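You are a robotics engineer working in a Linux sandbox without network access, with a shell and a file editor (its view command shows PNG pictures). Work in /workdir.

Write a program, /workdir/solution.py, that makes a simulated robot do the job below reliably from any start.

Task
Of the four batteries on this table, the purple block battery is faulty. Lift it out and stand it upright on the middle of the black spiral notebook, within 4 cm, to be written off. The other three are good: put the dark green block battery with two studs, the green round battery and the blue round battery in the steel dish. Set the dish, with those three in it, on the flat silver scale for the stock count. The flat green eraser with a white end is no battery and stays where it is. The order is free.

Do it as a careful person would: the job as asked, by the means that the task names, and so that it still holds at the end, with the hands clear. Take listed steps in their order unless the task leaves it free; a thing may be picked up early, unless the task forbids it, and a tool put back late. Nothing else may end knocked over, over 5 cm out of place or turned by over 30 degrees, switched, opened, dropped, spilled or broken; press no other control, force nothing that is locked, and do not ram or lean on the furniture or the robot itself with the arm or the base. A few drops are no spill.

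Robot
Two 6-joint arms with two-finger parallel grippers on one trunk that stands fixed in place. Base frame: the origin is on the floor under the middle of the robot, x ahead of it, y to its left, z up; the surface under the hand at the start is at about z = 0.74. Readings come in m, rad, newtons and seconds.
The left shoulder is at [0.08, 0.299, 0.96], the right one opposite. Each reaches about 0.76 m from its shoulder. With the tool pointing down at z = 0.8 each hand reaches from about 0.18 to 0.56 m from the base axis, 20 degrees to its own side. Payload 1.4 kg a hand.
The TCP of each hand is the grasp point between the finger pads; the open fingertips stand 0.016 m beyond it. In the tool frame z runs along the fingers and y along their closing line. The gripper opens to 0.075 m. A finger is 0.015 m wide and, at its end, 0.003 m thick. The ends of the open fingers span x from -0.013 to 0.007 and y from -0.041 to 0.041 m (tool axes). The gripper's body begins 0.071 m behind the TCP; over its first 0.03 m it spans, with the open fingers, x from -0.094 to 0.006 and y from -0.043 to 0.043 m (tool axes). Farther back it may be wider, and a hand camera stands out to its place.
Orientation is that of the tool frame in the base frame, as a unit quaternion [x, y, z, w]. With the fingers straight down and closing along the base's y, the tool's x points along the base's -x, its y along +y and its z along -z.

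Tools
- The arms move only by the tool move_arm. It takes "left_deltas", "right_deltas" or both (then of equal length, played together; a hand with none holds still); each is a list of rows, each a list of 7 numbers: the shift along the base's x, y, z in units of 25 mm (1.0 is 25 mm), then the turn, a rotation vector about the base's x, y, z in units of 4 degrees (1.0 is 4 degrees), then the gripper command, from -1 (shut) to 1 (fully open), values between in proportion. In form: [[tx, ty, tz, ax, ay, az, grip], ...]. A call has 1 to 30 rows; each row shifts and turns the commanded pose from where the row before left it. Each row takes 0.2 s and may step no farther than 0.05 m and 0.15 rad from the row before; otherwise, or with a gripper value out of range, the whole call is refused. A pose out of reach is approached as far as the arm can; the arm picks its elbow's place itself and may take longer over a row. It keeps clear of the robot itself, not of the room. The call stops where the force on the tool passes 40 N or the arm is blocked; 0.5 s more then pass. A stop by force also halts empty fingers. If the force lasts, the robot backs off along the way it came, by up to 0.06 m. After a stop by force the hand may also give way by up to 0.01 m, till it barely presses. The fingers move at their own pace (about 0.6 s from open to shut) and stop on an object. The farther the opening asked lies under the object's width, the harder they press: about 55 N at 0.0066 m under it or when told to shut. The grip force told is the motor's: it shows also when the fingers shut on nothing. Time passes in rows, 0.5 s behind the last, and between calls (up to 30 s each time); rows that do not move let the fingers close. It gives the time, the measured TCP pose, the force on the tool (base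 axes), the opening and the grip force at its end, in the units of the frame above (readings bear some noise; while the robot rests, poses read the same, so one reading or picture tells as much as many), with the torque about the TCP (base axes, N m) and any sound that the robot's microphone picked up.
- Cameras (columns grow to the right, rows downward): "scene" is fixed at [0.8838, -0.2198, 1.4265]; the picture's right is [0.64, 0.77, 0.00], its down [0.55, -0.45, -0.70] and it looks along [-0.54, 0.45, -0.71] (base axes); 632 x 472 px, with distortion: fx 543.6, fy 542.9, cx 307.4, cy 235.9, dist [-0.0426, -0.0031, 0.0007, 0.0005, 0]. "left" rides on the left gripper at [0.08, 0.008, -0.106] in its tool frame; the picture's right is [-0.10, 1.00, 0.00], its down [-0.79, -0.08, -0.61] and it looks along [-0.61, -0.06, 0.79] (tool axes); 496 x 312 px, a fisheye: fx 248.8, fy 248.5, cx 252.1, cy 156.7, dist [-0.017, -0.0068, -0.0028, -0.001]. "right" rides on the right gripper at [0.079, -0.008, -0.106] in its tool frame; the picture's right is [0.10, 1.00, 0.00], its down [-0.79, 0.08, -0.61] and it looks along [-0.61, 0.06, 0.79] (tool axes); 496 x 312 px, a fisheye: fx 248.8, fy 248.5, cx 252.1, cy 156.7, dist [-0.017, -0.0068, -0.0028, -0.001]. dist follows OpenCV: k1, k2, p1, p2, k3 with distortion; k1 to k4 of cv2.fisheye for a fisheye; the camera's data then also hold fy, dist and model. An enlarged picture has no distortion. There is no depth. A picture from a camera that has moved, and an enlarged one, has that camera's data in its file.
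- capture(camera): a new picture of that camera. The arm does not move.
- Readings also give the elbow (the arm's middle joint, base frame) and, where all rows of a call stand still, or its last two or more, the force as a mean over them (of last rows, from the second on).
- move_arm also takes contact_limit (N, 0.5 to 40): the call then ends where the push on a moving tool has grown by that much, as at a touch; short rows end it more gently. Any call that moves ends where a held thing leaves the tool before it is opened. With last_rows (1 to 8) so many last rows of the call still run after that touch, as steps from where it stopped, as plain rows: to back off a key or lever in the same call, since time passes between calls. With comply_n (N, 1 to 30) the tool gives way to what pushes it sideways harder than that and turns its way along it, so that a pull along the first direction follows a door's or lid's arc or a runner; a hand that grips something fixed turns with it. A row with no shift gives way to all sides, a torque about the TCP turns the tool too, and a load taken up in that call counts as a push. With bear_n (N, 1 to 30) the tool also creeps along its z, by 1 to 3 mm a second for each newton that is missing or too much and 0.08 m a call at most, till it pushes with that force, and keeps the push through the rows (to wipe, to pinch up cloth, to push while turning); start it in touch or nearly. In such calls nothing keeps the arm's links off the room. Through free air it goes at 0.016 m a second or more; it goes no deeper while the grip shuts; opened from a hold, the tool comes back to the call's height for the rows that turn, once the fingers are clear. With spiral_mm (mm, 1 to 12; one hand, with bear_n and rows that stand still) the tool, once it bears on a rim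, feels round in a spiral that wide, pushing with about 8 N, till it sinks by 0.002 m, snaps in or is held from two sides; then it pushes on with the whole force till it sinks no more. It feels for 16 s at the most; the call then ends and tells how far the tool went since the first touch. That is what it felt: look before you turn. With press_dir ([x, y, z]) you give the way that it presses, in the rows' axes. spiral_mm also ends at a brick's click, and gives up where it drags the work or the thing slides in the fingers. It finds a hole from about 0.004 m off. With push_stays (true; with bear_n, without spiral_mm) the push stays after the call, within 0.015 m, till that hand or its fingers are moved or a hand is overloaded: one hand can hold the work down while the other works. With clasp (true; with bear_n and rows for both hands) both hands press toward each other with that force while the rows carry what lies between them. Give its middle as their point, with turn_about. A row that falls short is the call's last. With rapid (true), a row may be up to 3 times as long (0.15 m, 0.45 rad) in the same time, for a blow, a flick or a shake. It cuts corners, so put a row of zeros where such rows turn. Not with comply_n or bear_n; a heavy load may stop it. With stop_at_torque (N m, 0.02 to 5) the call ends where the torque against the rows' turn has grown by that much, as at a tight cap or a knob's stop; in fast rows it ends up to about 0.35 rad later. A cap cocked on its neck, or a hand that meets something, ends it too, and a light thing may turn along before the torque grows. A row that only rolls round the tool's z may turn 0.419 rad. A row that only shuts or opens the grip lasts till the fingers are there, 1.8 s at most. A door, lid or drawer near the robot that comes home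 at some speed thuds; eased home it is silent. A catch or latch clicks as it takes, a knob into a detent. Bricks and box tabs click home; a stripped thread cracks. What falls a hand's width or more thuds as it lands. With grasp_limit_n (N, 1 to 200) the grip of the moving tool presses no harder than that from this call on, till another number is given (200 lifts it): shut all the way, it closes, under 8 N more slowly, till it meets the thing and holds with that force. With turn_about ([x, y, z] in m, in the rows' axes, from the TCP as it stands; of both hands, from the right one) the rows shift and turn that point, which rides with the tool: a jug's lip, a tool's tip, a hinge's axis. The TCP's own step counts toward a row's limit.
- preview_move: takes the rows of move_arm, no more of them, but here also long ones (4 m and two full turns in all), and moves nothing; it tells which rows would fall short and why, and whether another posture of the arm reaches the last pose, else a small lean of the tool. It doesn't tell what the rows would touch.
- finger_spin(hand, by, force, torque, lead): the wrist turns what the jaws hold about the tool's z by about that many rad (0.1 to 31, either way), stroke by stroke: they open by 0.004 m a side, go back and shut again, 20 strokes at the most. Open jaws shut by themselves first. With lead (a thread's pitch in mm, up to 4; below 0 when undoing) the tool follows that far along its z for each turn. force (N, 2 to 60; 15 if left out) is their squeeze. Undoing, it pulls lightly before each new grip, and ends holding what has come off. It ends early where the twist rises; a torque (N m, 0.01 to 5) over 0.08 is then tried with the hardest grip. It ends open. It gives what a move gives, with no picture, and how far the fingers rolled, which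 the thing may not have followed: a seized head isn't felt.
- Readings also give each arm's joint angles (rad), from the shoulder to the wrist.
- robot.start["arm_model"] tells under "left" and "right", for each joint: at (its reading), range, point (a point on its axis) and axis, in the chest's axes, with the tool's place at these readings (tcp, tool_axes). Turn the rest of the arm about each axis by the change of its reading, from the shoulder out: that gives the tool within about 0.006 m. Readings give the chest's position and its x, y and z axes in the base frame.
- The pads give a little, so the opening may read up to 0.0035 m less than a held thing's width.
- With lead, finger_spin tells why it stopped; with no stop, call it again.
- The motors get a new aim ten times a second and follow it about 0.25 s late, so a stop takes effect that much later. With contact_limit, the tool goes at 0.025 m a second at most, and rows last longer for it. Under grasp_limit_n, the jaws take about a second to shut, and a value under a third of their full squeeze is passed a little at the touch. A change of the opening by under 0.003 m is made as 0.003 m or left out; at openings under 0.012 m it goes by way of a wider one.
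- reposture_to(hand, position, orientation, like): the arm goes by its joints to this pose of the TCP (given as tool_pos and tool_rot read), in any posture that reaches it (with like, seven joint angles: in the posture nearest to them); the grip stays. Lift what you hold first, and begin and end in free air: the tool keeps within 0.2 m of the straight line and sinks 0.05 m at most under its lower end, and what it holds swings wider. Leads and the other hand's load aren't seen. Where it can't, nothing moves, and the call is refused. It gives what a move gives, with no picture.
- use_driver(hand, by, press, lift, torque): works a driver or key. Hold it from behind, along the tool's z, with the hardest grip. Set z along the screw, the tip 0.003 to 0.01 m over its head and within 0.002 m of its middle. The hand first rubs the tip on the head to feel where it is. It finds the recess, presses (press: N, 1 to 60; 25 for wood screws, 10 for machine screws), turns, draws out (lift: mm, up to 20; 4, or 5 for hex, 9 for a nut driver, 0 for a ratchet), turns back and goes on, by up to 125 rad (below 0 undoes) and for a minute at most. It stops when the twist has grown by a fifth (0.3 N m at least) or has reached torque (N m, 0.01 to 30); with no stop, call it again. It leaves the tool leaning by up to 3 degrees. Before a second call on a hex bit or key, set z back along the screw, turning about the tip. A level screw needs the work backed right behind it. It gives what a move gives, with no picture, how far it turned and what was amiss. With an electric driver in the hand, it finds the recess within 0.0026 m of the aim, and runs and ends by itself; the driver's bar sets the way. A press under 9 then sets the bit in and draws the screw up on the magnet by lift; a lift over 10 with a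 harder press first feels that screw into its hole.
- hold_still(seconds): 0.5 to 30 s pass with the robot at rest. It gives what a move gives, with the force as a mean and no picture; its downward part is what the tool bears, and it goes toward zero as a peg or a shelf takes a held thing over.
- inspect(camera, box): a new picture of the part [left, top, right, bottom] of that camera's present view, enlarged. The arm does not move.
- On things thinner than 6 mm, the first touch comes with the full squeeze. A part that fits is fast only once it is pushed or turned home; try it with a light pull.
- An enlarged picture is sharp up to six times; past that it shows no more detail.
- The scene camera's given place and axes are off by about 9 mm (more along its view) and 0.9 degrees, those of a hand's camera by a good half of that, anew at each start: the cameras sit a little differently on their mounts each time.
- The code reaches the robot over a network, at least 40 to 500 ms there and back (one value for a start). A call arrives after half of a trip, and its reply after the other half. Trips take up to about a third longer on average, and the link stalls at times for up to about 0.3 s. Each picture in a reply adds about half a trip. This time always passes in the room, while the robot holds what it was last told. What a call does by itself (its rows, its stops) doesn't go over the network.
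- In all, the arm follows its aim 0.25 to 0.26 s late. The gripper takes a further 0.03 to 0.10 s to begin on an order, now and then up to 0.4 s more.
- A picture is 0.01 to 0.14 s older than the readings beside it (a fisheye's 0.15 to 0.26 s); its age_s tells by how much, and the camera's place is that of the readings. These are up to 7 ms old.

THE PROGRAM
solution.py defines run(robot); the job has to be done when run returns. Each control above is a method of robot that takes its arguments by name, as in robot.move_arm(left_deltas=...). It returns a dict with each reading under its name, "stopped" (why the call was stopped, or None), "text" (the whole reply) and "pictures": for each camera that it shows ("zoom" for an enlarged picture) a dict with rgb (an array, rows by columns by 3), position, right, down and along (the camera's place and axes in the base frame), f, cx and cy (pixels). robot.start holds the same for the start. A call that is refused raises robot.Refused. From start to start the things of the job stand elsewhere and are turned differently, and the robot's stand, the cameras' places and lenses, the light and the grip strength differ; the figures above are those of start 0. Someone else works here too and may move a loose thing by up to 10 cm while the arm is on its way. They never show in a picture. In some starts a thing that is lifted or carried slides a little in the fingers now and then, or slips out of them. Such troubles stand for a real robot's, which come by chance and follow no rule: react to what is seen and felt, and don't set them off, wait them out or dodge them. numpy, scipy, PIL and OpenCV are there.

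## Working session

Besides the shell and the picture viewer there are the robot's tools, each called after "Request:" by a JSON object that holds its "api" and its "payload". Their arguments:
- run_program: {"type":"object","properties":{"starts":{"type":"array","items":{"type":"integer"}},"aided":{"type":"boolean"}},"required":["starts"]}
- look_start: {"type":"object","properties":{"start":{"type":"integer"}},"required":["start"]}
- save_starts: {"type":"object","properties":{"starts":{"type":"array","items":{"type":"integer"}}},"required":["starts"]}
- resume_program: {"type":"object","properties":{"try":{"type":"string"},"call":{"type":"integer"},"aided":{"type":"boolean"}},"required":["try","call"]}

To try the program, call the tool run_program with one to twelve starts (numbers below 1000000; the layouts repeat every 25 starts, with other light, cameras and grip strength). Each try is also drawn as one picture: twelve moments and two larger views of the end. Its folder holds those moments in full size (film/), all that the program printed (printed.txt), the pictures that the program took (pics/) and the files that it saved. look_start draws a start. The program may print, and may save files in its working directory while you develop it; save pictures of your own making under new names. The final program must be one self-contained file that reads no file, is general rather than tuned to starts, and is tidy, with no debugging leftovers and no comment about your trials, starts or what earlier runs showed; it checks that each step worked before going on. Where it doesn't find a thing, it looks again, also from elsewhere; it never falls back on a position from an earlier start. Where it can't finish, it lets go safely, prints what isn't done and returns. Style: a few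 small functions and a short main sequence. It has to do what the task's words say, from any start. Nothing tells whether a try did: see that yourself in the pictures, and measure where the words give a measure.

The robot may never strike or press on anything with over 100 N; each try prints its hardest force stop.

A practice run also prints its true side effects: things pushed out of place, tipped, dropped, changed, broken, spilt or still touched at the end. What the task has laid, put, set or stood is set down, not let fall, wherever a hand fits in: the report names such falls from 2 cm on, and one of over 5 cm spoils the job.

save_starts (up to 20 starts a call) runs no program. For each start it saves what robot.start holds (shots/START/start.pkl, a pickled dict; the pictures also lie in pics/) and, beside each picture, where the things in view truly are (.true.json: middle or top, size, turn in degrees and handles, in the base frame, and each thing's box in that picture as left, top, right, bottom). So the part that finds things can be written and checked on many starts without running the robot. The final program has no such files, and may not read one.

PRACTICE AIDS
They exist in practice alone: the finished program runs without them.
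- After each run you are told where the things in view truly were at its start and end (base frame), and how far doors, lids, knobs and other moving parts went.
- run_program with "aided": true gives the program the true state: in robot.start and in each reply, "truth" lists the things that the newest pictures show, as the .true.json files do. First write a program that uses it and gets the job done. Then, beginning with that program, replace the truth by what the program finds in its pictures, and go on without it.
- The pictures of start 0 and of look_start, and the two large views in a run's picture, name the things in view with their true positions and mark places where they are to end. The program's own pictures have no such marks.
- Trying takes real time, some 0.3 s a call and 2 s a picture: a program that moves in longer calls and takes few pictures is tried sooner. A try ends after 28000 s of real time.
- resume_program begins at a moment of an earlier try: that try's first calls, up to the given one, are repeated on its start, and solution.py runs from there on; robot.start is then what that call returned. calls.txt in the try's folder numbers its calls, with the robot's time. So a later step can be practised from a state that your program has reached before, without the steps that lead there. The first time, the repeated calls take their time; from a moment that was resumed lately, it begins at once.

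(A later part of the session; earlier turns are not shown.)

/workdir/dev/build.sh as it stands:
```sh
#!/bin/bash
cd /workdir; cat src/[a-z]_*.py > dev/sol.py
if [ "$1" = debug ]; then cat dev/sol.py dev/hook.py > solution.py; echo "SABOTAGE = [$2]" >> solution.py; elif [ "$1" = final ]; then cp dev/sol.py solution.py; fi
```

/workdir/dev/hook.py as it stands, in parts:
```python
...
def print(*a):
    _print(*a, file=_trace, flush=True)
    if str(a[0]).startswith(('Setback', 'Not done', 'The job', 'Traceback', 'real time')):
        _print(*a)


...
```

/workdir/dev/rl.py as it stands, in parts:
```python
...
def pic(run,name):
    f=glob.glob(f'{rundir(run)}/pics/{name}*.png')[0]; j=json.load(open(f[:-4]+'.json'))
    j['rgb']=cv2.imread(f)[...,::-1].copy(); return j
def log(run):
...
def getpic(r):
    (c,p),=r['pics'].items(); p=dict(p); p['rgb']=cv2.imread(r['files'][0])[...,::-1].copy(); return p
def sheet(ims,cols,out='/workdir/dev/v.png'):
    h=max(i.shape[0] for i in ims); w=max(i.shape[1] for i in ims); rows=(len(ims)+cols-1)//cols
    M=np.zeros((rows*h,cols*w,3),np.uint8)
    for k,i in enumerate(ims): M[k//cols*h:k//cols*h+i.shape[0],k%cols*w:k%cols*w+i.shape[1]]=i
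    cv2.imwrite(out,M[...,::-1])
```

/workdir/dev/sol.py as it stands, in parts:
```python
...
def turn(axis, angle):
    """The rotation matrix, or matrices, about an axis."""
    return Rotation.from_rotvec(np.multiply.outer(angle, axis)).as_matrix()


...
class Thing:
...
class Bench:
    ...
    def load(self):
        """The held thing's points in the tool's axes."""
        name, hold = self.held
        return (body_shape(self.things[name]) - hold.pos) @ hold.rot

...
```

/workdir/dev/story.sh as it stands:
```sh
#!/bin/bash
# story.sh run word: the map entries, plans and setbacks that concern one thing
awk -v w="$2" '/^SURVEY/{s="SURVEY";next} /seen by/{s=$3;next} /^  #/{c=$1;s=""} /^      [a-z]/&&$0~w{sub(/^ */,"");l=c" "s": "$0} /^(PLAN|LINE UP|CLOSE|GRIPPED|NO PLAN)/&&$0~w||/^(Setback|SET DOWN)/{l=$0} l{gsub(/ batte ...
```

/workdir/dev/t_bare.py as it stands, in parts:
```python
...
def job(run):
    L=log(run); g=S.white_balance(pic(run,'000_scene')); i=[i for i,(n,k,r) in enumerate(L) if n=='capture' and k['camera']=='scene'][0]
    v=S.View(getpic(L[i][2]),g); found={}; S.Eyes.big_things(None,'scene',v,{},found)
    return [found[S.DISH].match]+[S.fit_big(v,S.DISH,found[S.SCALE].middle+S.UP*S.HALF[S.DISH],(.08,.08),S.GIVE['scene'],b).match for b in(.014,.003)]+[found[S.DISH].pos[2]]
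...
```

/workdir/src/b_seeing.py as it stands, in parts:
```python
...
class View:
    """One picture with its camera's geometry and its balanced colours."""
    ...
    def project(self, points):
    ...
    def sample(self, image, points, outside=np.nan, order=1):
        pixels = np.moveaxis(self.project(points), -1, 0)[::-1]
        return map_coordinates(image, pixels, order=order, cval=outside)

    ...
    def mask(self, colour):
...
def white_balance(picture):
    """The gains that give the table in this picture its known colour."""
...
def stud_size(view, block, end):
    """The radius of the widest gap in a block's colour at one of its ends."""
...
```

```bash
cd /workdir && bash dev/build.sh debug "" && awk 'length>120' dev/sol.py
```

```text
(no output)
```

Request:
{"api": "run_program", "payload": {"starts": [275,276,278,279,280,282,284,285,288,289,293,297]}}

```text
start 275: the program ran to its end; ended at 336 s after 212 calls; force stops 0; side effects: none; picture: runs/017_start275/film.png
truly, at the start (base frame, m): purple nine volt battery middle [0.462, 0.253, 0.764], turned -7.0 degrees; notebook middle [0.5, 0.481, 0.746], turned 11.0 degrees; green nine volt battery middle [0.293, 0.202, 0.764], turned 11.0 degrees; steel parts dish middle [0.585, 0.214, 0.761], turned 91.0 degrees; aa battery middle [0.39, 0.315, 0.747], turned -119.0 degrees; aa battery middle [0.383, 0.12, 0.747], turned 127.0 degrees; bench scale pan top [0.548, 0.038, 0.758], turned -90.0 degrees; eraser middle [0.35, 0.018, 0.746], turned -90.0 degrees; bench scale tare button middle [0.444, -0.017, 0.759], slid to -0.0 (shut 0.0, open 0.002); bench scale middle [0.53, 0.038, 0.749], turned -90.0 degrees
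truly, at the end (base frame, m): purple nine volt battery middle [0.5, 0.482, 0.777], turned 15.0 degrees; notebook middle [0.5, 0.481, 0.746], turned 11.0 degrees; green nine volt battery middle [0.555, 0.03, 0.796], turned 178.0 degrees; steel parts dish middle [0.55, 0.033, 0.779], turned 76.0 degrees; aa battery middle [0.544, 0.009, 0.779], turned 162.0 degrees; aa battery middle [0.555, 0.047, 0.779], turned -177.0 degrees; bench scale pan top [0.548, 0.038, 0.758], turned -90.0 degrees
truly, parts that move: bench scale tare button slides from 0 (shut) to 2 (open) mm: -0 at the start, -0 to -0 on the way, -0 at the end; far swivel chair seat turns from 0 (shut) to 360 (open) degrees: 0 at the start, 0 to 0 on the way, 0 at the end
The job is done.
real time 436 s, cpu 33 s

start 276: the program ran to its end; ended at 461 s after 250 calls; force stops 0; side effects: none; picture: runs/017_start276/film.png
truly, at the start (base frame, m): purple nine volt battery middle [0.388, 0.021, 0.764], turned 147.0 degrees; notebook middle [0.473, 0.317, 0.746], turned -80.0 degrees; green nine volt battery middle [0.367, -0.172, 0.764], turned 111.0 degrees; steel parts dish middle [0.585, -0.007, 0.761], turned 108.0 degrees; aa battery middle [0.446, 0.087, 0.747], turned -53.0 degrees; aa battery middle [0.407, -0.131, 0.747], turned 82.0 degrees; bench scale pan top [0.605, -0.21, 0.758], turned -90.0 degrees; eraser middle [0.407, -0.23, 0.746], turned -90.0 degrees; bench scale tare button middle [0.501, -0.265, 0.759], slid to -0.0 (shut 0.0, open 0.002); bench scale middle [0.587, -0.21, 0.749], turned -90.0 degrees
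truly, at the end (base frame, m): purple nine volt battery middle [0.479, 0.316, 0.777], turned 88.0 degrees; notebook middle [0.473, 0.317, 0.746], turned -80.0 degrees; green nine volt battery middle [0.621, -0.225, 0.796], turned 84.0 degrees; steel parts dish middle [0.612, -0.207, 0.779], turned 67.0 degrees; aa battery middle [0.656, -0.189, 0.779], turned -69.0 degrees; aa battery middle [0.607, -0.211, 0.779], turned 84.0 degrees; bench scale pan top [0.605, -0.21, 0.758], turned -90.0 degrees
truly, parts that move: bench scale tare button slides from 0 (shut) to 2 (open) mm: -0 at the start, -0 to -0 on the way, -0 at the end; far swivel chair seat turns from 0 (shut) to 360 (open) degrees: 0 at the start, 0 to 0 on the way, 0 at the end
The job is done.
real time 515 s, cpu 40 s

start 278: the program ran to its end; ended at 380 s after 213 calls; force stops 0; side effects: none; picture: runs/017_start278/film.png
truly, at the start (base frame, m): purple nine volt battery middle [0.273, -0.145, 0.764], turned 53.0 degrees; notebook middle [0.391, 0.113, 0.746], turned -84.0 degrees; green nine volt battery middle [0.291, -0.188, 0.764], turned -161.0 degrees; steel parts dish middle [0.505, -0.114, 0.761], turned 81.0 degrees; aa battery middle [0.356, -0.051, 0.747], turned 126.0 degrees; aa battery middle [0.369, -0.25, 0.747], turned 68.0 degrees; bench scale pan top [0.548, -0.353, 0.758], turned -90.0 degrees; eraser middle [0.35, -0.373, 0.746], turned -90.0 degrees; bench scale tare button middle [0.444, -0.408, 0.759], slid to -0.0 (shut 0.0, open 0.002); bench scale middle [0.53, -0.353, 0.749], turned -90.0 degrees
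truly, at the end (base frame, m): purple nine volt battery middle [0.388, 0.108, 0.777], turned 71.0 degrees; notebook middle [0.391, 0.113, 0.746], turned -84.0 degrees; green nine volt battery middle [0.551, -0.369, 0.796], turned 108.0 degrees; steel parts dish middle [0.546, -0.357, 0.779], turned 19.0 degrees; aa battery middle [0.587, -0.331, 0.779], turned -58.0 degrees; aa battery middle [0.52, -0.347, 0.779], turned -90.0 degrees; bench scale pan top [0.548, -0.353, 0.758], turned -90.0 degrees; eraser middle [0.35, -0.373, 0.746], turned -90.0 degrees
truly, parts that move: bench scale tare button slides from 0 (shut) to 2 (open) mm: -0 at the start, -0 to -0 on the way, -0 at the end
The job is done.
real time 437 s, cpu 33 s

start 279: the program ran to its end; ended at 360 s after 218 calls; force stops 0; side effects: none; picture: runs/017_start279/film.png
truly, at the start (base frame, m): purple nine volt battery middle [0.376, -0.001, 0.764], turned 118.0 degrees; notebook middle [0.514, 0.121, 0.746], turned -170.0 degrees; green nine volt battery middle [0.31, -0.32, 0.764], turned 48.0 degrees; steel parts dish middle [0.595, -0.121, 0.761], turned 105.0 degrees; aa battery middle [0.407, -0.051, 0.747], turned -165.0 degrees; aa battery middle [0.3, -0.267, 0.747], turned 175.0 degrees; bench scale pan top [0.548, -0.334, 0.758], turned -90.0 degrees; eraser middle [0.35, -0.354, 0.746], turned -90.0 degrees; bench scale tare button middle [0.444, -0.389, 0.759], slid to -0.0 (shut 0.0, open 0.002); bench scale middle [0.53, -0.334, 0.749], turned -90.0 degrees
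truly, at the end (base frame, m): purple nine volt battery middle [0.515, 0.122, 0.777], turned 167.0 degrees; notebook middle [0.514, 0.121, 0.746], turned -170.0 degrees; green nine volt battery middle [0.571, -0.356, 0.796], turned 14.0 degrees; steel parts dish middle [0.552, -0.332, 0.779], turned 72.0 degrees; aa battery middle [0.572, -0.288, 0.779], turned 160.0 degrees; aa battery middle [0.544, -0.34, 0.779], turned -88.0 degrees; bench scale pan top [0.548, -0.334, 0.758], turned -90.0 degrees; eraser middle [0.35, -0.354, 0.746], turned -90.0 degrees
truly, parts that move: bench scale tare button slides from 0 (shut) to 2 (open) mm: -0 at the start, -0 to -0 on the way, -0 at the end
The job is done.
real time 476 s, cpu 52 s

start 280: the program ran to its end; ended at 416 s after 212 calls; force stops 0; side effects: none; picture: runs/017_start280/film.png
truly, at the start (base frame, m): purple nine volt battery middle [0.293, 0.271, 0.764], turned -107.0 degrees; notebook middle [0.475, 0.449, 0.746], turned 148.0 degrees; green nine volt battery middle [0.316, 0.191, 0.764], turned 164.0 degrees; steel parts dish middle [0.488, 0.141, 0.761], turned 2.0 degrees; aa battery middle [0.475, 0.259, 0.747], turned 105.0 degrees; aa battery middle [0.277, 0.073, 0.747], turned -176.0 degrees; bench scale pan top [0.548, -0.033, 0.758], turned -90.0 degrees; eraser middle [0.35, -0.053, 0.746], turned -90.0 degrees; bench scale tare button middle [0.444, -0.088, 0.759], slid to -0.0 (shut 0.0, open 0.002); bench scale middle [0.53, -0.033, 0.749], turned -90.0 degrees
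truly, at the end (base frame, m): purple nine volt battery middle [0.47, 0.454, 0.777], turned 105.0 degrees; notebook middle [0.475, 0.449, 0.746], turned 148.0 degrees; green nine volt battery middle [0.54, -0.018, 0.796], turned -149.0 degrees; steel parts dish middle [0.555, -0.033, 0.779], turned 67.0 degrees; aa battery middle [0.598, -0.025, 0.779], turned -85.0 degrees; aa battery middle [0.54, -0.047, 0.779], turned 143.0 degrees; bench scale pan top [0.548, -0.033, 0.758], turned -90.0 degrees
truly, parts that move: bench scale tare button slides from 0 (shut) to 2 (open) mm: -0 at the start, -0 to -0 on the way, -0 at the end
The job is done.
real time 483 s, cpu 35 s

start 282: the program ran to its end; ended at 441 s after 273 calls; force stops 0; side effects: none; picture: runs/017_start282/film.png
truly, at the start (base frame, m): purple nine volt battery middle [0.268, 0.176, 0.764], turned -157.0 degrees; notebook middle [0.407, 0.428, 0.746], turned 164.0 degrees; green nine volt battery middle [0.242, -0.013, 0.764], turned 132.0 degrees; steel parts dish middle [0.504, 0.085, 0.761], turned -178.0 degrees; aa battery middle [0.301, 0.244, 0.747], turned 50.0 degrees; aa battery middle [0.25, -0.066, 0.747], turned -94.0 degrees; bench scale pan top [0.498, -0.14, 0.758], turned -90.0 degrees; eraser middle [0.3, -0.16, 0.746], turned -90.0 degrees; bench scale tare button middle [0.394, -0.195, 0.759], slid to -0.0 (shut 0.0, open 0.002); bench scale middle [0.48, -0.14, 0.749], turned -90.0 degrees
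truly, at the end (base frame, m): purple nine volt battery middle [0.407, 0.434, 0.777], turned 105.0 degrees; notebook middle [0.407, 0.428, 0.746], turned 164.0 degrees; green nine volt battery middle [0.502, -0.143, 0.796], turned 122.0 degrees; steel parts dish middle [0.493, -0.146, 0.779], turned -159.0 degrees; aa battery middle [0.494, -0.193, 0.779], turned 8.0 degrees; aa battery middle [0.471, -0.141, 0.779], turned 46.0 degrees; bench scale pan top [0.498, -0.14, 0.758], turned -90.0 degrees
truly, parts that move: bench scale tare button slides from 0 (shut) to 2 (open) mm: -0 at the start, -0 to -0 on the way, -0 at the end; far swivel chair seat turns from 0 (shut) to 360 (open) degrees: 0 at the start, 0 to 0 on the way, 0 at the end
Setback: the green block battery has not come down on the dish's floor
The job is done.
real time 536 s, cpu 35 s

start 284: the program ran to its end; ended at 457 s after 272 calls; force stops 0; side effects: none; picture: runs/017_start284/film.png
truly, at the start (base frame, m): purple nine volt battery middle [0.332, -0.128, 0.764], turned -150.0 degrees; notebook middle [0.461, 0.121, 0.746], turned 104.0 degrees; green nine volt battery middle [0.38, -0.296, 0.764], turned -27.0 degrees; steel parts dish middle [0.538, -0.108, 0.761], turned -23.0 degrees; aa battery middle [0.306, -0.073, 0.747], turned 157.0 degrees; aa battery middle [0.281, -0.246, 0.747], turned -54.0 degrees; bench scale pan top [0.548, -0.361, 0.758], turned -90.0 degrees; eraser middle [0.35, -0.381, 0.746], turned -90.0 degrees; bench scale tare button middle [0.444, -0.416, 0.759], slid to -0.0 (shut 0.0, open 0.002); bench scale middle [0.53, -0.361, 0.749], turned -90.0 degrees
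truly, at the end (base frame, m): purple nine volt battery middle [0.458, 0.124, 0.777], turned -122.0 degrees; notebook middle [0.461, 0.121, 0.746], turned 104.0 degrees; green nine volt battery middle [0.553, -0.353, 0.796], turned 69.0 degrees; steel parts dish middle [0.554, -0.364, 0.779], turned -1.0 degrees; aa battery middle [0.597, -0.386, 0.779], turned 67.0 degrees; aa battery middle [0.54, -0.372, 0.779], turned -21.0 degrees; bench scale pan top [0.548, -0.361, 0.758], turned -90.0 degrees; eraser middle [0.35, -0.381, 0.746], turned -90.0 degrees
truly, parts that move: bench scale tare button slides from 0 (shut) to 2 (open) mm: -0 at the start, -0 to -0 on the way, -0 at the end
Setback: the purple block battery is 3 cm from where it was expected
The job is done.
real time 536 s, cpu 49 s

start 285: the program ran to its end; ended at 292 s after 179 calls; force stops 0; side effects: none; picture: runs/017_start285/film.png
truly, at the start (base frame, m): purple nine volt battery middle [0.281, -0.056, 0.764], turned -47.0 degrees; notebook middle [0.406, 0.209, 0.746], turned 178.0 degrees; green nine volt battery middle [0.354, -0.221, 0.764], turned 18.0 degrees; steel parts dish middle [0.512, -0.071, 0.761], turned 36.0 degrees; aa battery middle [0.364, -0.048, 0.747], turned 22.0 degrees; aa battery middle [0.278, -0.247, 0.747], turned 33.0 degrees; bench scale pan top [0.548, -0.348, 0.758], turned -90.0 degrees; eraser middle [0.35, -0.368, 0.746], turned -90.0 degrees; bench scale tare button middle [0.444, -0.403, 0.759], slid to -0.0 (shut 0.0, open 0.002); bench scale middle [0.53, -0.348, 0.749], turned -90.0 degrees
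truly, at the end (base frame, m): purple nine volt battery middle [0.281, -0.056, 0.764], turned -47.0 degrees; notebook middle [0.406, 0.209, 0.746], turned 178.0 degrees; green nine volt battery middle [0.552, -0.346, 0.796], turned -74.0 degrees; steel parts dish middle [0.551, -0.349, 0.779], turned -27.0 degrees; aa battery middle [0.543, -0.389, 0.779], turned 2.0 degrees; aa battery middle [0.544, -0.322, 0.779], turned -136.0 degrees; bench scale pan top [0.548, -0.348, 0.758], turned -90.0 degrees; eraser middle [0.35, -0.368, 0.746], turned -90.0 degrees
truly, parts that move: bench scale tare button slides from 0 (shut) to 2 (open) mm: -0 at the start, -0 to -0 on the way, -0 at the end
Not done: the purple block battery is not seen on or in the notebook
real time 430 s, cpu 66 s

start 288: the program ran to its end; ended at 350 s after 214 calls; force stops 0; side effects: none; picture: runs/017_start288/film.png
truly, at the start (base frame, m): purple nine volt battery middle [0.226, 0.239, 0.764], turned 4.0 degrees; notebook middle [0.362, 0.474, 0.746], turned 145.0 degrees; green nine volt battery middle [0.298, 0.11, 0.764], turned -37.0 degrees; steel parts dish middle [0.45, 0.158, 0.761], turned 93.0 degrees; aa battery middle [0.296, 0.193, 0.747], turned 25.0 degrees; aa battery middle [0.309, 0.055, 0.747], turned -115.0 degrees; bench scale pan top [0.498, -0.027, 0.758], turned -90.0 degrees; eraser middle [0.3, -0.047, 0.746], turned -90.0 degrees; bench scale tare button middle [0.394, -0.082, 0.759], slid to -0.0 (shut 0.0, open 0.002); bench scale middle [0.48, -0.027, 0.749], turned -90.0 degrees
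truly, at the end (base frame, m): purple nine volt battery middle [0.354, 0.473, 0.777], turned 120.0 degrees; notebook middle [0.362, 0.474, 0.746], turned 145.0 degrees; green nine volt battery middle [0.522, -0.03, 0.796], turned 115.0 degrees; steel parts dish middle [0.505, -0.032, 0.779], turned 141.0 degrees; aa battery middle [0.491, -0.047, 0.779], turned 42.0 degrees; aa battery middle [0.504, -0.083, 0.779], turned -1.0 degrees; bench scale pan top [0.498, -0.027, 0.758], turned -90.0 degrees
truly, parts that move: bench scale tare button slides from 0 (shut) to 2 (open) mm: -0 at the start, -0 to -0 on the way, -0 at the end
The job is done.
real time 450 s, cpu 34 s

start 289: the program ran to its end; ended at 378 s after 221 calls; force stops 0; side effects: none; picture: runs/017_start289/film.png
truly, at the start (base frame, m): purple nine volt battery middle [0.296, 0.063, 0.764], turned 49.0 degrees; notebook middle [0.576, 0.247, 0.746], turned -31.0 degrees; green nine volt battery middle [0.352, -0.02, 0.764], turned 41.0 degrees; steel parts dish middle [0.546, 0.013, 0.761], turned -2.0 degrees; aa battery middle [0.405, 0.058, 0.747], turned 107.0 degrees; aa battery middle [0.367, -0.092, 0.747], turned -48.0 degrees; bench scale pan top [0.548, -0.177, 0.758], turned -90.0 degrees; eraser middle [0.35, -0.197, 0.746], turned -90.0 degrees; bench scale tare button middle [0.444, -0.232, 0.759], slid to -0.0 (shut 0.0, open 0.002); bench scale middle [0.53, -0.177, 0.749], turned -90.0 degrees
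truly, at the end (base frame, m): purple nine volt battery middle [0.581, 0.248, 0.777], turned 106.0 degrees; notebook middle [0.576, 0.247, 0.746], turned -31.0 degrees; green nine volt battery middle [0.558, -0.179, 0.796], turned 50.0 degrees; steel parts dish middle [0.549, -0.183, 0.779], turned -8.0 degrees; aa battery middle [0.538, -0.201, 0.779], turned 133.0 degrees; aa battery middle [0.543, -0.136, 0.779], turned -3.0 degrees; bench scale pan top [0.548, -0.177, 0.758], turned -90.0 degrees
truly, parts that move: bench scale tare button slides from 0 (shut) to 2 (open) mm: -0 at the start, -0 to -0 on the way, -0 at the end; far swivel chair seat turns from 0 (shut) to 360 (open) degrees: 0 at the start, 0 to 0 on the way, 0 at the end
The job is done.
real time 458 s, cpu 34 s

start 293: the program ran to its end; ended at 420 s after 236 calls; force stops 0; side effects: none; picture: runs/017_start293/film.png
truly, at the start (base frame, m): purple nine volt battery middle [0.289, -0.004, 0.764], turned 150.0 degrees; notebook middle [0.426, 0.355, 0.746], turned -71.0 degrees; green nine volt battery middle [0.315, -0.096, 0.764], turned 97.0 degrees; steel parts dish middle [0.531, 0.001, 0.761], turned 113.0 degrees; aa battery middle [0.391, 0.02, 0.747], turned 168.0 degrees; aa battery middle [0.275, -0.145, 0.747], turned -92.0 degrees; bench scale pan top [0.482, -0.21, 0.758], turned -90.0 degrees; eraser middle [0.284, -0.23, 0.746], turned -90.0 degrees; bench scale tare button middle [0.378, -0.265, 0.759], slid to -0.0 (shut 0.0, open 0.002); bench scale middle [0.464, -0.21, 0.749], turned -90.0 degrees
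truly, at the end (base frame, m): purple nine volt battery middle [0.419, 0.351, 0.777], turned 107.0 degrees; notebook middle [0.426, 0.355, 0.746], turned -71.0 degrees; green nine volt battery middle [0.462, -0.193, 0.796], turned 31.0 degrees; steel parts dish middle [0.478, -0.212, 0.779], turned 61.0 degrees; aa battery middle [0.487, -0.217, 0.779], turned 150.0 degrees; aa battery middle [0.5, -0.18, 0.779], turned -51.0 degrees; bench scale pan top [0.482, -0.21, 0.758], turned -90.0 degrees; eraser middle [0.284, -0.23, 0.746], turned -90.0 degrees
truly, parts that move: bench scale tare button slides from 0 (shut) to 2 (open) mm: -0 at the start, -0 to -0 on the way, -0 at the end
Setback: the purple block battery is 4 cm from where it was expected
The job is done.
real time 497 s, cpu 41 s

start 297: the program ran to its end; ended at 343 s after 216 calls; force stops 0; side effects: none; picture: runs/017_start297/film.png
truly, at the start (base frame, m): purple nine volt battery middle [0.388, -0.181, 0.764], turned -112.0 degrees; notebook middle [0.561, 0.082, 0.746], turned -159.0 degrees; green nine volt battery middle [0.364, -0.238, 0.764], turned 161.0 degrees; steel parts dish middle [0.535, -0.192, 0.761], turned 26.0 degrees; aa battery middle [0.274, -0.147, 0.747], turned -99.0 degrees; aa battery middle [0.379, -0.339, 0.747], turned 36.0 degrees; bench scale pan top [0.548, -0.398, 0.758], turned -90.0 degrees; eraser middle [0.35, -0.418, 0.746], turned -90.0 degrees; bench scale tare button middle [0.444, -0.453, 0.759], slid to -0.0 (shut 0.0, open 0.002); bench scale middle [0.53, -0.398, 0.749], turned -90.0 degrees
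truly, at the end (base frame, m): purple nine volt battery middle [0.571, 0.067, 0.777], turned -122.0 degrees; notebook middle [0.561, 0.082, 0.746], turned -159.0 degrees; green nine volt battery middle [0.553, -0.388, 0.796], turned 120.0 degrees; steel parts dish middle [0.55, -0.398, 0.779], turned 15.0 degrees; aa battery middle [0.562, -0.444, 0.779], turned -165.0 degrees; aa battery middle [0.518, -0.392, 0.779], turned 57.0 degrees; bench scale pan top [0.548, -0.398, 0.758], turned -90.0 degrees; eraser middle [0.35, -0.418, 0.746], turned -90.0 degrees; bench scale tare button middle [0.444, -0.453, 0.759], slid to -0.0 (shut 0.0, open 0.002)
truly, parts that move: bench scale tare button slides from 0 (shut) to 2 (open) mm: -0 at the start, -0 to -0 on the way, -0 at the end; far swivel chair seat turns from 0 (shut) to 360 (open) degrees: 0 at the start, 0 to 0 on the way, 0 at the end
The job is done.
real time 453 s, cpu 35 s
```

```bash
cd /workdir && head -60 runs/017_start285/trace.txt | cut -c1-180; bash dev/story.sh 017_start285 purple | head
```

```text
  #1 l n=23 d=[-231.1  514.1  -32.5] g=1.00 -> t=5.2 [0.0388, 0.5615, 0.941] F[-0.7, 1.3, 0.1] gap 0.0750  
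  #2 r n=14 d=[-276.1 -263.   -30.8] g=1.00 -> t=8.6 [0.0418, -0.5612, 0.9458] F[0.6, 2.9, 0.3] gap 0.0750  
  #3 capture {'camera': 'scene'}
  #4 inspect {'camera': 'scene', 'box': [122, 234, 185, 296]}
  #5 inspect {'camera': 'scene', 'box': [193, 240, 258, 304]}
  #6 inspect {'camera': 'scene', 'box': [287, 261, 354, 327]}
  #7 inspect {'camera': 'scene', 'box': [192, 213, 255, 275]}
  #8 inspect {'camera': 'scene', 'box': [290, 216, 354, 280]}
  seen by scene
      green block battery [ 0.3476 -0.2302  0.7625] yaw 18 m 1.06
      eraser [ 0.3451 -0.3687  0.746 ] yaw 90 m 1.00
      green round battery [ 0.3629 -0.0526  0.7471] yaw 22 m 0.93
      purple block battery [ 0.2736 -0.0633  0.7625] yaw 134 m 0.90 UPSIDE DOWN
      blue round battery [ 0.2756 -0.2545  0.7471] yaw 33 m 0.81
SURVEY offset {'left': array([0., 0., 0.]), 'right': array([0., 0., 0.])}
      green block battery [ 0.3476 -0.2302  0.7625] yaw 18 m 1.06
      eraser [ 0.3451 -0.3687  0.746 ] yaw 90 m 1.00
      green round battery [ 0.3629 -0.0526  0.7471] yaw 22 m 0.93
      purple block battery [ 0.2736 -0.0633  0.7625] yaw 134 m 0.90 UPSIDE DOWN
      blue round battery [ 0.2756 -0.2545  0.7471] yaw 33 m 0.81
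      notebook [0.3928 0.2069 0.7465] yaw -2 m 0.33
      scale [ 0.5266 -0.3592  0.749 ] yaw 1 m 0.78
      dish [ 0.5072 -0.0777  0.761 ] yaw 0 m 0.48
NO PLAN purple block battery
PLAN blue round battery right pos [ 0.2756 -0.2545  0.758 ] z [ 0.  0. -1.] y [-0.55  0.84  0.  ] gap 0.046 -> [ 0.4811 -0.0846  0.772 ] z [ 0.  0. -1.] y [0.95 0.31 0.  ] dish cos
PLAN green round battery right pos [ 0.3613 -0.0533  0.7591] z [ 0.19  0.08 -0.98] y [-0.38  0.93  0.  ] gap 0.046 -> [ 0.4868 -0.0957  0.7731] z [ 0.16 -0.13 -0.98] y [0.61 0.79 0
PLAN green block battery right pos [ 0.346  -0.2308  0.7751] z [ 0.2   0.07 -0.98] y [-0.32  0.95  0.  ] gap 0.049 -> [ 0.5058 -0.0786  0.7891] z [ 0.17  0.11 -0.98] y [-0.55  0.84
  #9 r n=18 d=[ 233.8  306.7 -103.8] g=1.00 -> t=24.5 [0.2736, -0.2519, 0.8389] F[2.1, 0.3, 0.4] gap 0.0750  
  #10 capture {'camera': 'right'}
  #11 inspect {'camera': 'right', 'box': [45, 19, 176, 150]}
  #12 inspect {'camera': 'right', 'box': [165, 111, 288, 234]}
  #13 inspect {'camera': 'right', 'box': [181, 27, 330, 175]}
  seen by right
      green block battery [ 0.3562 -0.2223  0.7625] yaw 17 m 1.08
      eraser [ 0.346  -0.3586  0.746 ] yaw 90 m 1.00
      blue round battery [ 0.282  -0.2437  0.7471] yaw 32 m 0.84
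LINE UP blue round battery [ 0.2756 -0.2545  0.7471] yaw 32 m 0.84 offset [-0.0064 -0.0108  0.    ] mount [-0.0044 -0.0021  0.0073]
PLAN blue round battery right pos [ 0.2756 -0.2545  0.758 ] z [ 0.  0. -1.] y [-0.53  0.85  0.  ] gap 0.046 -> [ 0.4811 -0.0846  0.772 ] z [ 0.  0. -1.] y [0.96 0.29 0.  ] dish cos
  #14 r n=1 d=[8.4 8.2 0. ] g=0.23 -> t=26.9 [0.2807, -0.2454, 0.8403] F[-1.7, -1.8, 0.8] gap 0.0460  
  #15 r n=6 d=[  1.3   1.7 -28. ] g=0.23 12-> t=28.6 [0.2853, -0.242, 0.8135] F[-0.8, -1.0, 1.3] gap 0.0460  
  #16 r n=6 d=[ -3.3  -1.7 -27.3] g=0.23 12-> t=30.4 [0.2815, -0.2435, 0.7859] F[-0.6, -0.9, 1.2] gap 0.0460  
  #17 capture {'camera': 'right'}
  #18 inspect {'camera': 'right', 'box': [191, 54, 318, 181]}
CLOSE blue round battery [ 0.2756 -0.2545  0.7471] yaw 32 m 0.79 offset [-0.0069 -0.012   0.    ]
  #19 r n=1 d=[1.1 1.  0. ] g=0.23 -> t=31.4 [0.2825, -0.2434, 0.7849] F[0.0, -1.3, 2.3] gap 0.0460  
  #20 r n=5 d=[  0.1   0.9 -20.9] g=0.23 12-> t=33.0 [0.2833, -0.2426, 0.7646] F[-0.5, 0.1, 2.7] gap 0.0460  
  #21 r n=12 d=[0. 0. 0.] g=0.23 B-> t=36.0 [0.284, -0.2422, 0.7556] F[-2.0, -0.8, 7.5] gap 0.0460  
  #22 r n=12 d=[0. 0. 0.] g=0.23 B-> t=39.0 [0.284, -0.2423, 0.7556] F[-1.9, -0.3, 8.9] gap 0.0460  
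  #23 r n=12 d=[0. 0. 0.] g=0.23 B-> t=42.2 [0.284, -0.2423, 0.7557] F[-1.2, 0.0, 5.5] gap 0.0460  
REACHED blue round battery 0.0006 z 0.7468
  #24 r n=2 d=[0. 0. 0.] g=-1.00 -> t=43.4 [0.2834, -0.2408, 0.7555] F[0.8, 1.2, 5.5] gap 0.0130  
GRIPPED blue round battery err [ 0.0008  0.0017 -0.0022]
  #25 r n=2 d=[ 0.  0. 25.] g=-1.00 -> t=44.5 [0.2775, -0.2429, 0.7721] F[-1.9, 0.3, -1.2] gap 0.0130  
  #26 r n=3 d=[ 5.9  2.1 30. ] g=-1.00 -> t=45.7 [0.2837, -0.2406, 0.8026] F[4.3, -0.2, -4.0] gap 0.0130  
  #27 r n=2 d=[-0.3 -0.2 29.4] g=-1.00 -> t=46.7 [0.2842, -0.2409, 0.8328] F[-0.4, -0.4, -2.4] gap 0.0130  
  #28 r n=16 d=[109.   71.5 -13. ] g=-1.00 -> t=50.5 [0.3922, -0.1698, 0.8247] F[-8.2, -3.2, 0.2] gap 0.0130  
  #29 r n=15 d=[94.8 96.7 16.2] g=-1.00 -> t=54.0 [0.4909, -0.0748, 0.8416] F[-9.1, -4.2, -0.8] gap 0.0130  
  #30 r n=1 d=[-2.9  2.1  0. ] g=-1.00 -> t=54.8 [0.4897, -0.0727, 0.8409] F[5.7, 1.3, 1.3] gap 0.0130  
  #31 capture {'camera': 'right'}
AIM dish [ 0.5034 -0.0817  0.761 ] yaw 0 m 0.71 was [ 0.5072 -0.0777  0.761 ] -> blue round battery [ 0.4773 -0.0887  0.7611] yaw -73 m 1.00 offset [-0.0069 -0.012   0.    ] held a
#8 scene: purple block [ 0.2736 -0.0633 0.7625] yaw 134 m 0.90 UPSIDE DOWN
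#8 SURVEY: purple block [ 0.2736 -0.0633 0.7625] yaw 134 m 0.90 UPSIDE DOWN
NO PLAN purple block
SET DOWN miss -0.0025 xy [ 0.0017 0.0009 -0.0025]
#53 scene: purple block [ 0.2739 -0.0632 0.7625] yaw 134 m 0.90 UPSIDE DOWN
#53 SURVEY: purple block [ 0.2739 -0.0632 0.7625] yaw 134 m 0.90 UPSIDE DOWN
NO PLAN purple block
#58 right: purple block [ 0.2756 -0.0643 0.7625] yaw 132 m 0.86
SET DOWN miss -0.0029 xy [ 0.0023 0.0007 -0.0029]
#98 scene: purple block [ 0.2734 -0.0633 0.7625] yaw 134 m 0.90 UPSIDE DOWN
```

View /workdir/runs/017_start285/film.png

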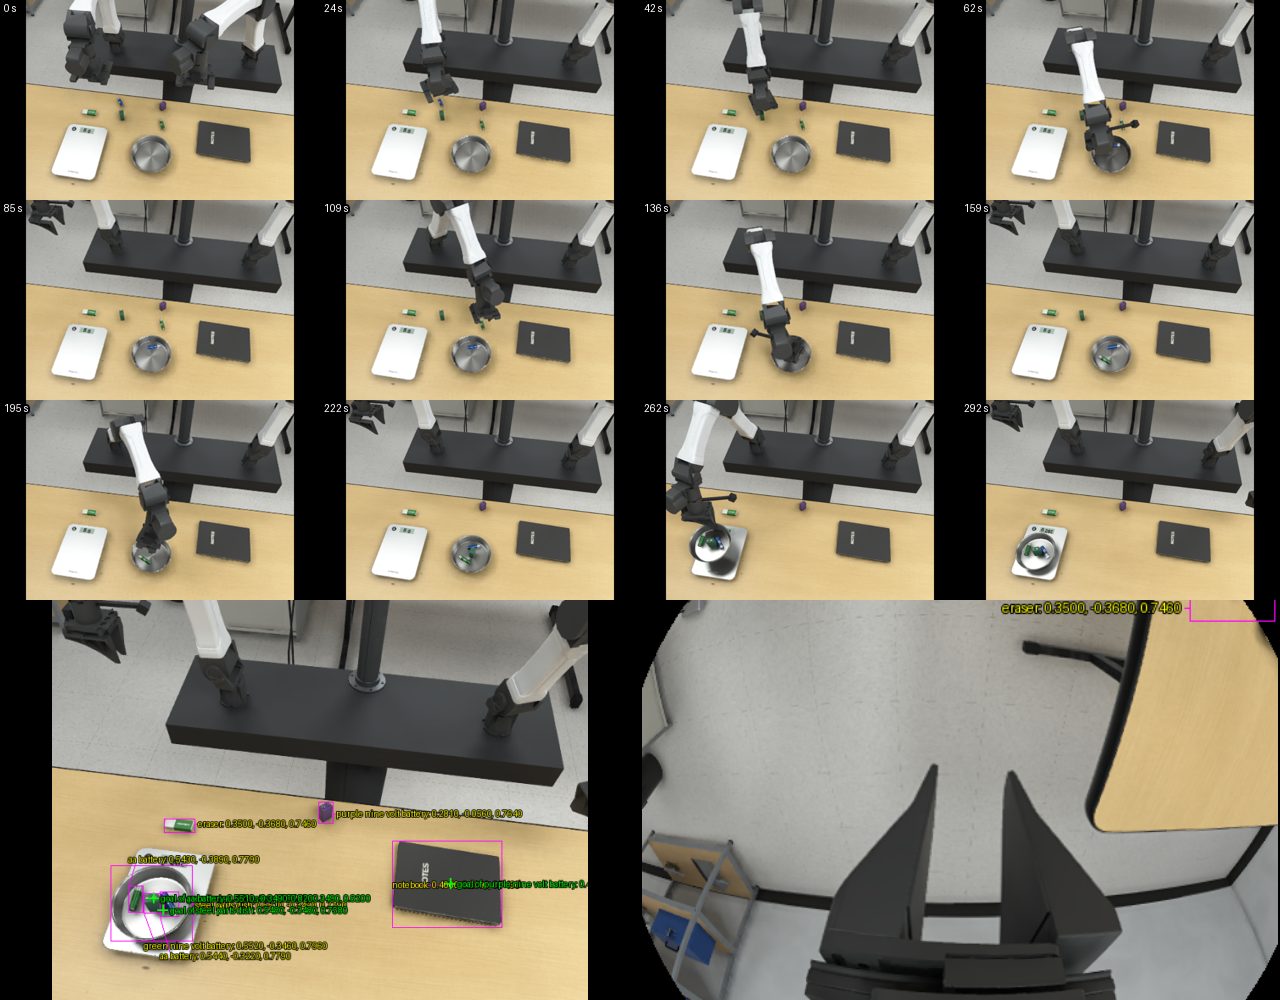

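```bash
cd /workdir/dev && cat > t_z2.py <<'EOF'
from rl import *
run='017_start285'; L=log(run); g=S.white_balance(pic(run,'000_scene')); p=getpic(L[7][2]); v=S.View(p,g); print(g,p['rgb'].shape)
t=S.Thing(S.PURPLE,np.array([0.2736,-0.0633,0.7625]),S.turn(S.UP,np.radians(134))); print(S.stud_size(v,t,1))
p2=getpic(L[2][2]); v2=S.View(p2,g)
sheet([p['rgb'],np.repeat(v.mask('purple')[...,None]*255,3,2),cv2.resize(np.repeat((np.clip((-0.35-v2.light)/0.5,0,1)*255).astype(np.uint8)[...,None],3,2),p['rgb'].shape[1::-1])],3)
u=v2.project(np.array([0.3928,0.2069,0.753])+np.random.default_rng(0).uniform(-.06,.06,(50,3))*[1,1,0]).astype(int); print(np.median(v2.light[u[:,1],u[:,0]]),np.median((v2.red-v2.blue)[u[:,1],u[:,0]]))
EOF
python3 t_z2.py; grep -c "UPSIDE" ../runs/01[1-7]*/trace.txt | grep -v ":0"; grep -n -B12 -A22 "^Setback" ../runs/017_start282/trace.txt | cut -c1-170
```

```text
[0.8661 0.748  0.7326] (472, 632, 3)
0.00011782765369907348
-0.8795143039504878 0.25928728283879066
../runs/014_start222/trace.txt:1
../runs/016_start254/trace.txt:1
../runs/016_start274/trace.txt:1
../runs/017_start285/trace.txt:10
278-  #164 l n=1 d=[-0.4  3.6  0. ] g=-1.00 -> t=267.8 [0.5116, 0.0793, 0.8612] F[-2.6, -0.2, -1.3] gap 0.0251  
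279-  #165 capture {'camera': 'left'}
280-AIM dish [0.5028 0.0829 0.761 ] yaw 0 m 0.63 was [0.5023 0.0891 0.761 ] -> green block battery [0.5078 0.0742 0.7765] yaw 177 m 1.00 offset [-0.0025  0.0038  0.    ] 
281-  #166 l n=6 d=[-1.1 -6.8 -5.5] g=-1.00 -> t=270.4 [0.5113, 0.0755, 0.8562] F[-6.4, 0.5, -0.3] gap 0.0251  
282-  #167 l n=1 d=[-0.8 -3.   0. ] g=-1.00 -> t=271.3 [0.5121, 0.0724, 0.8563] F[-2.5, 1.2, 1.5] gap 0.0251  
283-  #168 l n=6 d=[ -1.6   0.1 -28. ] g=-1.00 12-> t=273.2 [0.5112, 0.0713, 0.8309] F[-3.7, 1.8, 1.5] gap 0.0251  
284-  #169 l n=6 d=[ -0.7   1.2 -28. ] g=-1.00 12-> t=275.1 [0.5119, 0.0695, 0.8151] F[2.3, 0.1, 5.8] gap 0.0251  
285-  #170 l n=3 d=[ -1.4   3.  -13.8] g=-1.00 12-> t=276.4 [0.5125, 0.0701, 0.8138] F[0.8, 0.4, 8.9] gap 0.0251  
286-  #171 l n=12 d=[0. 0. 0.] g=-1.00 B-> t=279.5 [0.5131, 0.0693, 0.8143] F[1.1, 0.7, 7.5] gap 0.0251  
287-  #172 l n=12 d=[0. 0. 0.] g=-1.00 B-> t=282.6 [0.5131, 0.0691, 0.8146] F[-6.1, 1.5, 3.5] gap 0.0251  
288-  #173 l n=1 d=[ 0.  0. 10.] g=-1.00 -> t=283.4 [0.5109, 0.0701, 0.8151] F[-2.9, 0.9, 2.5] gap 0.0251  
289-SET DOWN miss 0.0258 xy [ 0.0004 -0.0024  0.0258]
290:Setback: the green block battery has not come down on the dish's floor
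291-  #174 l n=2 d=[ 0.  0. 25.] g=-1.00 -> t=284.6 [0.5034, 0.0754, 0.8212] F[1.1, 0.2, -1.8] gap 0.0251  
292-  #175 l n=3 d=[ 7.5 -5.3 30. ] g=-1.00 -> t=285.9 [0.511, 0.0718, 0.8474] F[-1.4, 0.6, -2.3] gap 0.0251  
293-  #176 l n=11 d=[-97.4 126.1 -12.1] g=-1.00 -> t=288.8 [0.417, 0.1939, 0.8423] F[5.3, -0.2, -1.8] gap 0.0251  
294-  #177 l n=1 d=[-3.4  4.   0. ] g=-1.00 -> t=289.7 [0.4154, 0.1982, 0.8433] F[4.3, -0.9, -1.4] gap 0.0251  
295-  #178 l n=6 d=[ -1.8  -0.3 -28. ] g=-1.00 12-> t=291.6 [0.4146, 0.1975, 0.823] F[0.1, -0.8, 2.4] gap 0.0251  
296-  #179 l n=6 d=[ -1.    0.4 -28. ] g=-1.00 12-> t=293.5 [0.4125, 0.1994, 0.7987] F[-3.0, 0.1, 4.3] gap 0.0251  
297-  #180 l n=3 d=[  1.1  -1.5 -11.4] g=-1.00 12-> t=294.8 [0.4138, 0.1982, 0.7979] F[-2.7, 1.2, 7.6] gap 0.0251  
298-  #181 l n=12 d=[0. 0. 0.] g=-1.00 B-> t=297.9 [0.4139, 0.1974, 0.7981] F[-2.1, 1.0, 7.7] gap 0.0251  
299-  #182 l n=12 d=[0. 0. 0.] g=-1.00 B-> t=301.0 [0.4136, 0.1971, 0.7985] F[-1.4, 1.3, 5.7] gap 0.0251  
300-  #183 l n=1 d=[ 0.  0. 10.] g=-1.00 -> t=301.9 [0.4128, 0.1971, 0.7993] F[1.7, 0.8, 1.2] gap 0.0251  
301-SET DOWN miss 0.0240 xy [-0.0008 -0.0008  0.024 ]
302-  #184 l n=12 d=[0. 0. 0.] g=-1.00 B-> t=305.0 [0.4139, 0.1965, 0.798] F[0.6, -0.6, 5.8] gap 0.0251  
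303-  #185 l n=12 d=[0. 0. 0.] g=-1.00 B-> t=308.1 [0.4139, 0.1961, 0.7982] F[2.7, 1.2, 5.7] gap 0.0251  
304-  #186 l n=2 d=[0. 0. 0.] g=0.38 -> t=309.9 [0.413, 0.1959, 0.7994] F[-0.3, 1.2, 0.3] gap 0.0521  
305-  #187 l n=2 d=[ 0.  0. 25.] g=0.38 -> t=311.0 [0.4082, 0.1987, 0.8055] F[2.2, 0.5, -2.1] gap 0.0521  
306-  #188 l n=3 d=[ 4.8 -2.8 30. ] g=0.38 -> t=312.3 [0.4131, 0.1963, 0.8352] F[3.4, 0.9, -2.1] gap 0.0521  
307-  #189 l n=1 d=[-0.1 -0.4 14.8] g=0.38 -> t=313.2 [0.4156, 0.1961, 0.8506] F[0.4, 0.5, -1.4] gap 0.0521  
308-  #190 l n=20 d=[-376.3  362.9   89.4] g=0.38 -> t=318.1 [0.0411, 0.559, 0.9459] F[-0.5, 6.4, 1.2] gap 0.0521  
309-  #191 capture {'camera': 'scene'}
310-  #192 inspect {'camera': 'scene', 'box': [206, 171, 260, 225]}
311-  #193 inspect {'camera': 'scene', 'box': [184, 264, 248, 328]}
312-  #194 inspect {'camera': 'scene', 'box': [270, 284, 337, 350]}
```

View /workdir/dev/v.png

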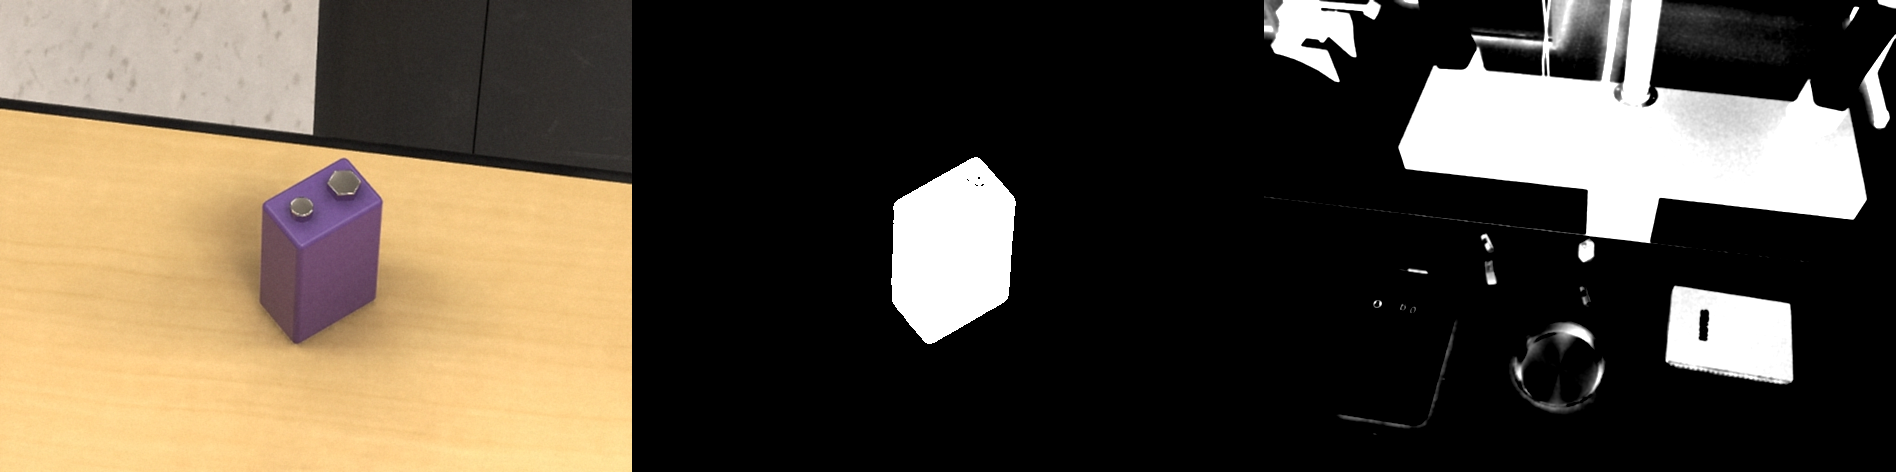

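```bash
cd /workdir/dev && cat > t_wb.py <<'EOF'
from rl import *
import os
def allpics(c):
    for d in sorted(glob.glob('/workdir/runs/01[1-9]*')+glob.glob('/workdir/runs/0[2-9]*')+glob.glob('/workdir/shots/*')):
        f=d+f'/pics/000_{c}.png'
        if os.path.exists(f):
            j=json.load(open(f[:-4]+'.json')); j['rgb']=cv2.imread(f)[...,::-1].copy(); yield d.split('/')[-1],j
def table(p):
    view=S.View(p); grid=np.stack(np.meshgrid(np.linspace(0.25,0.7,40),np.linspace(-0.5,0.5,60),[S.TABLE]),-1)
    col=np.stack([view.sample(p['rgb'][...,k],grid,0).ravel() for k in range(3)],1).astype(float)
    return col[(col[:,0]>1.18*col[:,2])&(col[:,1]>80)]
if __name__=='__main__':
  for c in('scene','left','right'):
    rows=[]
    for n,p in allpics(c):
        w=table(p)
        if not len(w): continue
        g=S.WOOD/np.median(w,0); v=S.View(p,g); grey=(abs(v.red-v.blue)<.33)&(abs(v.red)<.3)&(p['rgb'].max(2)<245)&(p['rgb'].min(2)>25)
        d=w[w[:,1]<=np.percentile(w[:,1],10)]; lr=lambda a:np.median(np.log(a[:,[0,2]]/a[:,1:2]),0)
        rows.append((n,(w[:,0]>=252).mean(),np.median(v.red[grey]),np.median(v.blue[grey]),*(lr(d)-lr(w)),(d[:,0]>=252).mean(),grey.mean(),*np.median(w,0)))
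    a=np.array([r[1:] for r in rows]); ok=a[:,0]<.3
    print(c,len(a),'clipped',(~ok).sum(),'[clip, grey red, grey blue, dark dR, dark dB, dark clip, grey share, RGB]'); print(np.percentile(a[ok],[0,5,50,95,100],axis=0).round(3))
    for r in rows:
        if r[1]>=.3: print('   ',r[0],np.round(r[1:],3))
EOF
python3 t_wb.py
```

```text
scene 114 clipped 6 [clip, grey red, grey blue, dark dR, dark dB, dark clip, grey share, RGB]
[[  0.      0.018  -0.112  -0.12   -0.072   0.      0.369 167.    140.     96.   ]
 [  0.      0.031  -0.091  -0.069  -0.057   0.      0.442 185.35  161.35  108.   ]
 [  0.      0.043  -0.066   0.011  -0.03    0.      0.511 215.    182.5   130.   ]
 [  0.15    0.056  -0.044   0.023   0.102   0.      0.59  237.    202.3   148.   ]
 [  0.273   0.083  -0.008   0.051   0.29    0.      0.664 240.    212.    156.   ]]
    013_start140 [  0.683   0.061  -0.068   0.029  -0.039   0.      0.528 254.    226.    166.5  ]
    014_start214 [  0.356   0.046  -0.065  -0.111   0.267   0.      0.379 242.    198.    131.   ]
    016_start270 [  0.742   0.123  -0.086   0.091  -0.043   0.      0.427 254.    227.    161.   ]
    017_start284 [  0.712   0.088  -0.072   0.048  -0.002   0.      0.453 254.    215.    148.   ]
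    017_start285 [  0.881   0.19   -0.074   0.151  -0.01    0.036   0.387 254.    246.    172.   ]
    017_start297 [  0.321   0.045  -0.074   0.017  -0.023   0.      0.465 239.    207.    151.   ]
left 114 clipped 10 [clip, grey red, grey blue, dark dR, dark dB, dark clip, grey share, RGB]
[[  0.      0.017  -0.084  -0.117  -0.043   0.      0.328 131.    112.     80.   ]
 [  0.      0.022  -0.07   -0.006  -0.031   0.      0.35  181.9   153.3   105.15 ]
 [  0.      0.031  -0.052   0.004  -0.008   0.      0.427 211.5   182.    127.   ]
 [  0.182   0.047  -0.029   0.017   0.026   0.      0.51  237.85  201.85  146.   ]
 [  0.276   0.064  -0.025   0.03    0.298   0.      0.601 242.    227.    178.   ]]
    012_start110 [  0.475   0.04   -0.068   0.013  -0.003   0.      0.437 250.    206.    148.   ]
    012_start123 [  0.619   0.08   -0.066  -0.041   0.286   0.      0.324 254.    196.    126.   ]
    014_start201 [  0.444   0.062  -0.069  -0.103   0.287   0.      0.299 249.    199.    136.   ]
    014_start211 [  0.575   0.056  -0.061  -0.066   0.291   0.      0.317 253.    171.    108.   ]
    014_start222 [  0.317   0.033  -0.071   0.015  -0.036   0.      0.392 240.    213.    165.   ]
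    015_start230 [  0.765   0.056  -0.051   0.028  -0.02    0.      0.47  254.    218.    152.   ]
    32 [  0.305   0.037  -0.062   0.      0.02    0.      0.386 240.    189.    133.   ]
    37 [  0.413   0.061  -0.071   0.03   -0.026   0.      0.487 249.    213.    151.   ]
    4 [  0.35    0.047  -0.063   0.019  -0.006   0.      0.438 243.    204.    143.   ]
    9 [  0.65    0.085  -0.069   0.044   0.      0.      0.383 254.    221.    153.   ]
right 114 clipped 4 [clip, grey red, grey blue, dark dR, dark dB, dark clip, grey share, RGB]
[[  0.      0.017  -0.09   -0.03   -0.036   0.      0.254 157.    135.     91.   ]
 [  0.      0.023  -0.085  -0.009  -0.016   0.      0.313 176.45  150.    103.8  ]
 [  0.      0.034  -0.062   0.      0.011   0.      0.371 214.    182.    130.   ]
 [  0.1     0.05   -0.038   0.016   0.038   0.      0.448 233.1   202.    149.55 ]
 [  0.246   0.066  -0.014   0.025   0.099   0.      0.513 242.    212.    153.   ]]
    012_start103 [  0.548   0.064  -0.094  -0.041   0.258   0.      0.344 253.    202.    146.   ]
    012_start110 [  0.389   0.043  -0.071   0.007   0.015   0.      0.408 246.    218.    161.   ]
    016_start265 [  0.759   0.073  -0.078   0.043   0.025   0.      0.327 254.    228.    171.   ]
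    017_start297 [  0.401   0.046  -0.072   0.007   0.02    0.      0.413 248.    219.    163.   ]
```

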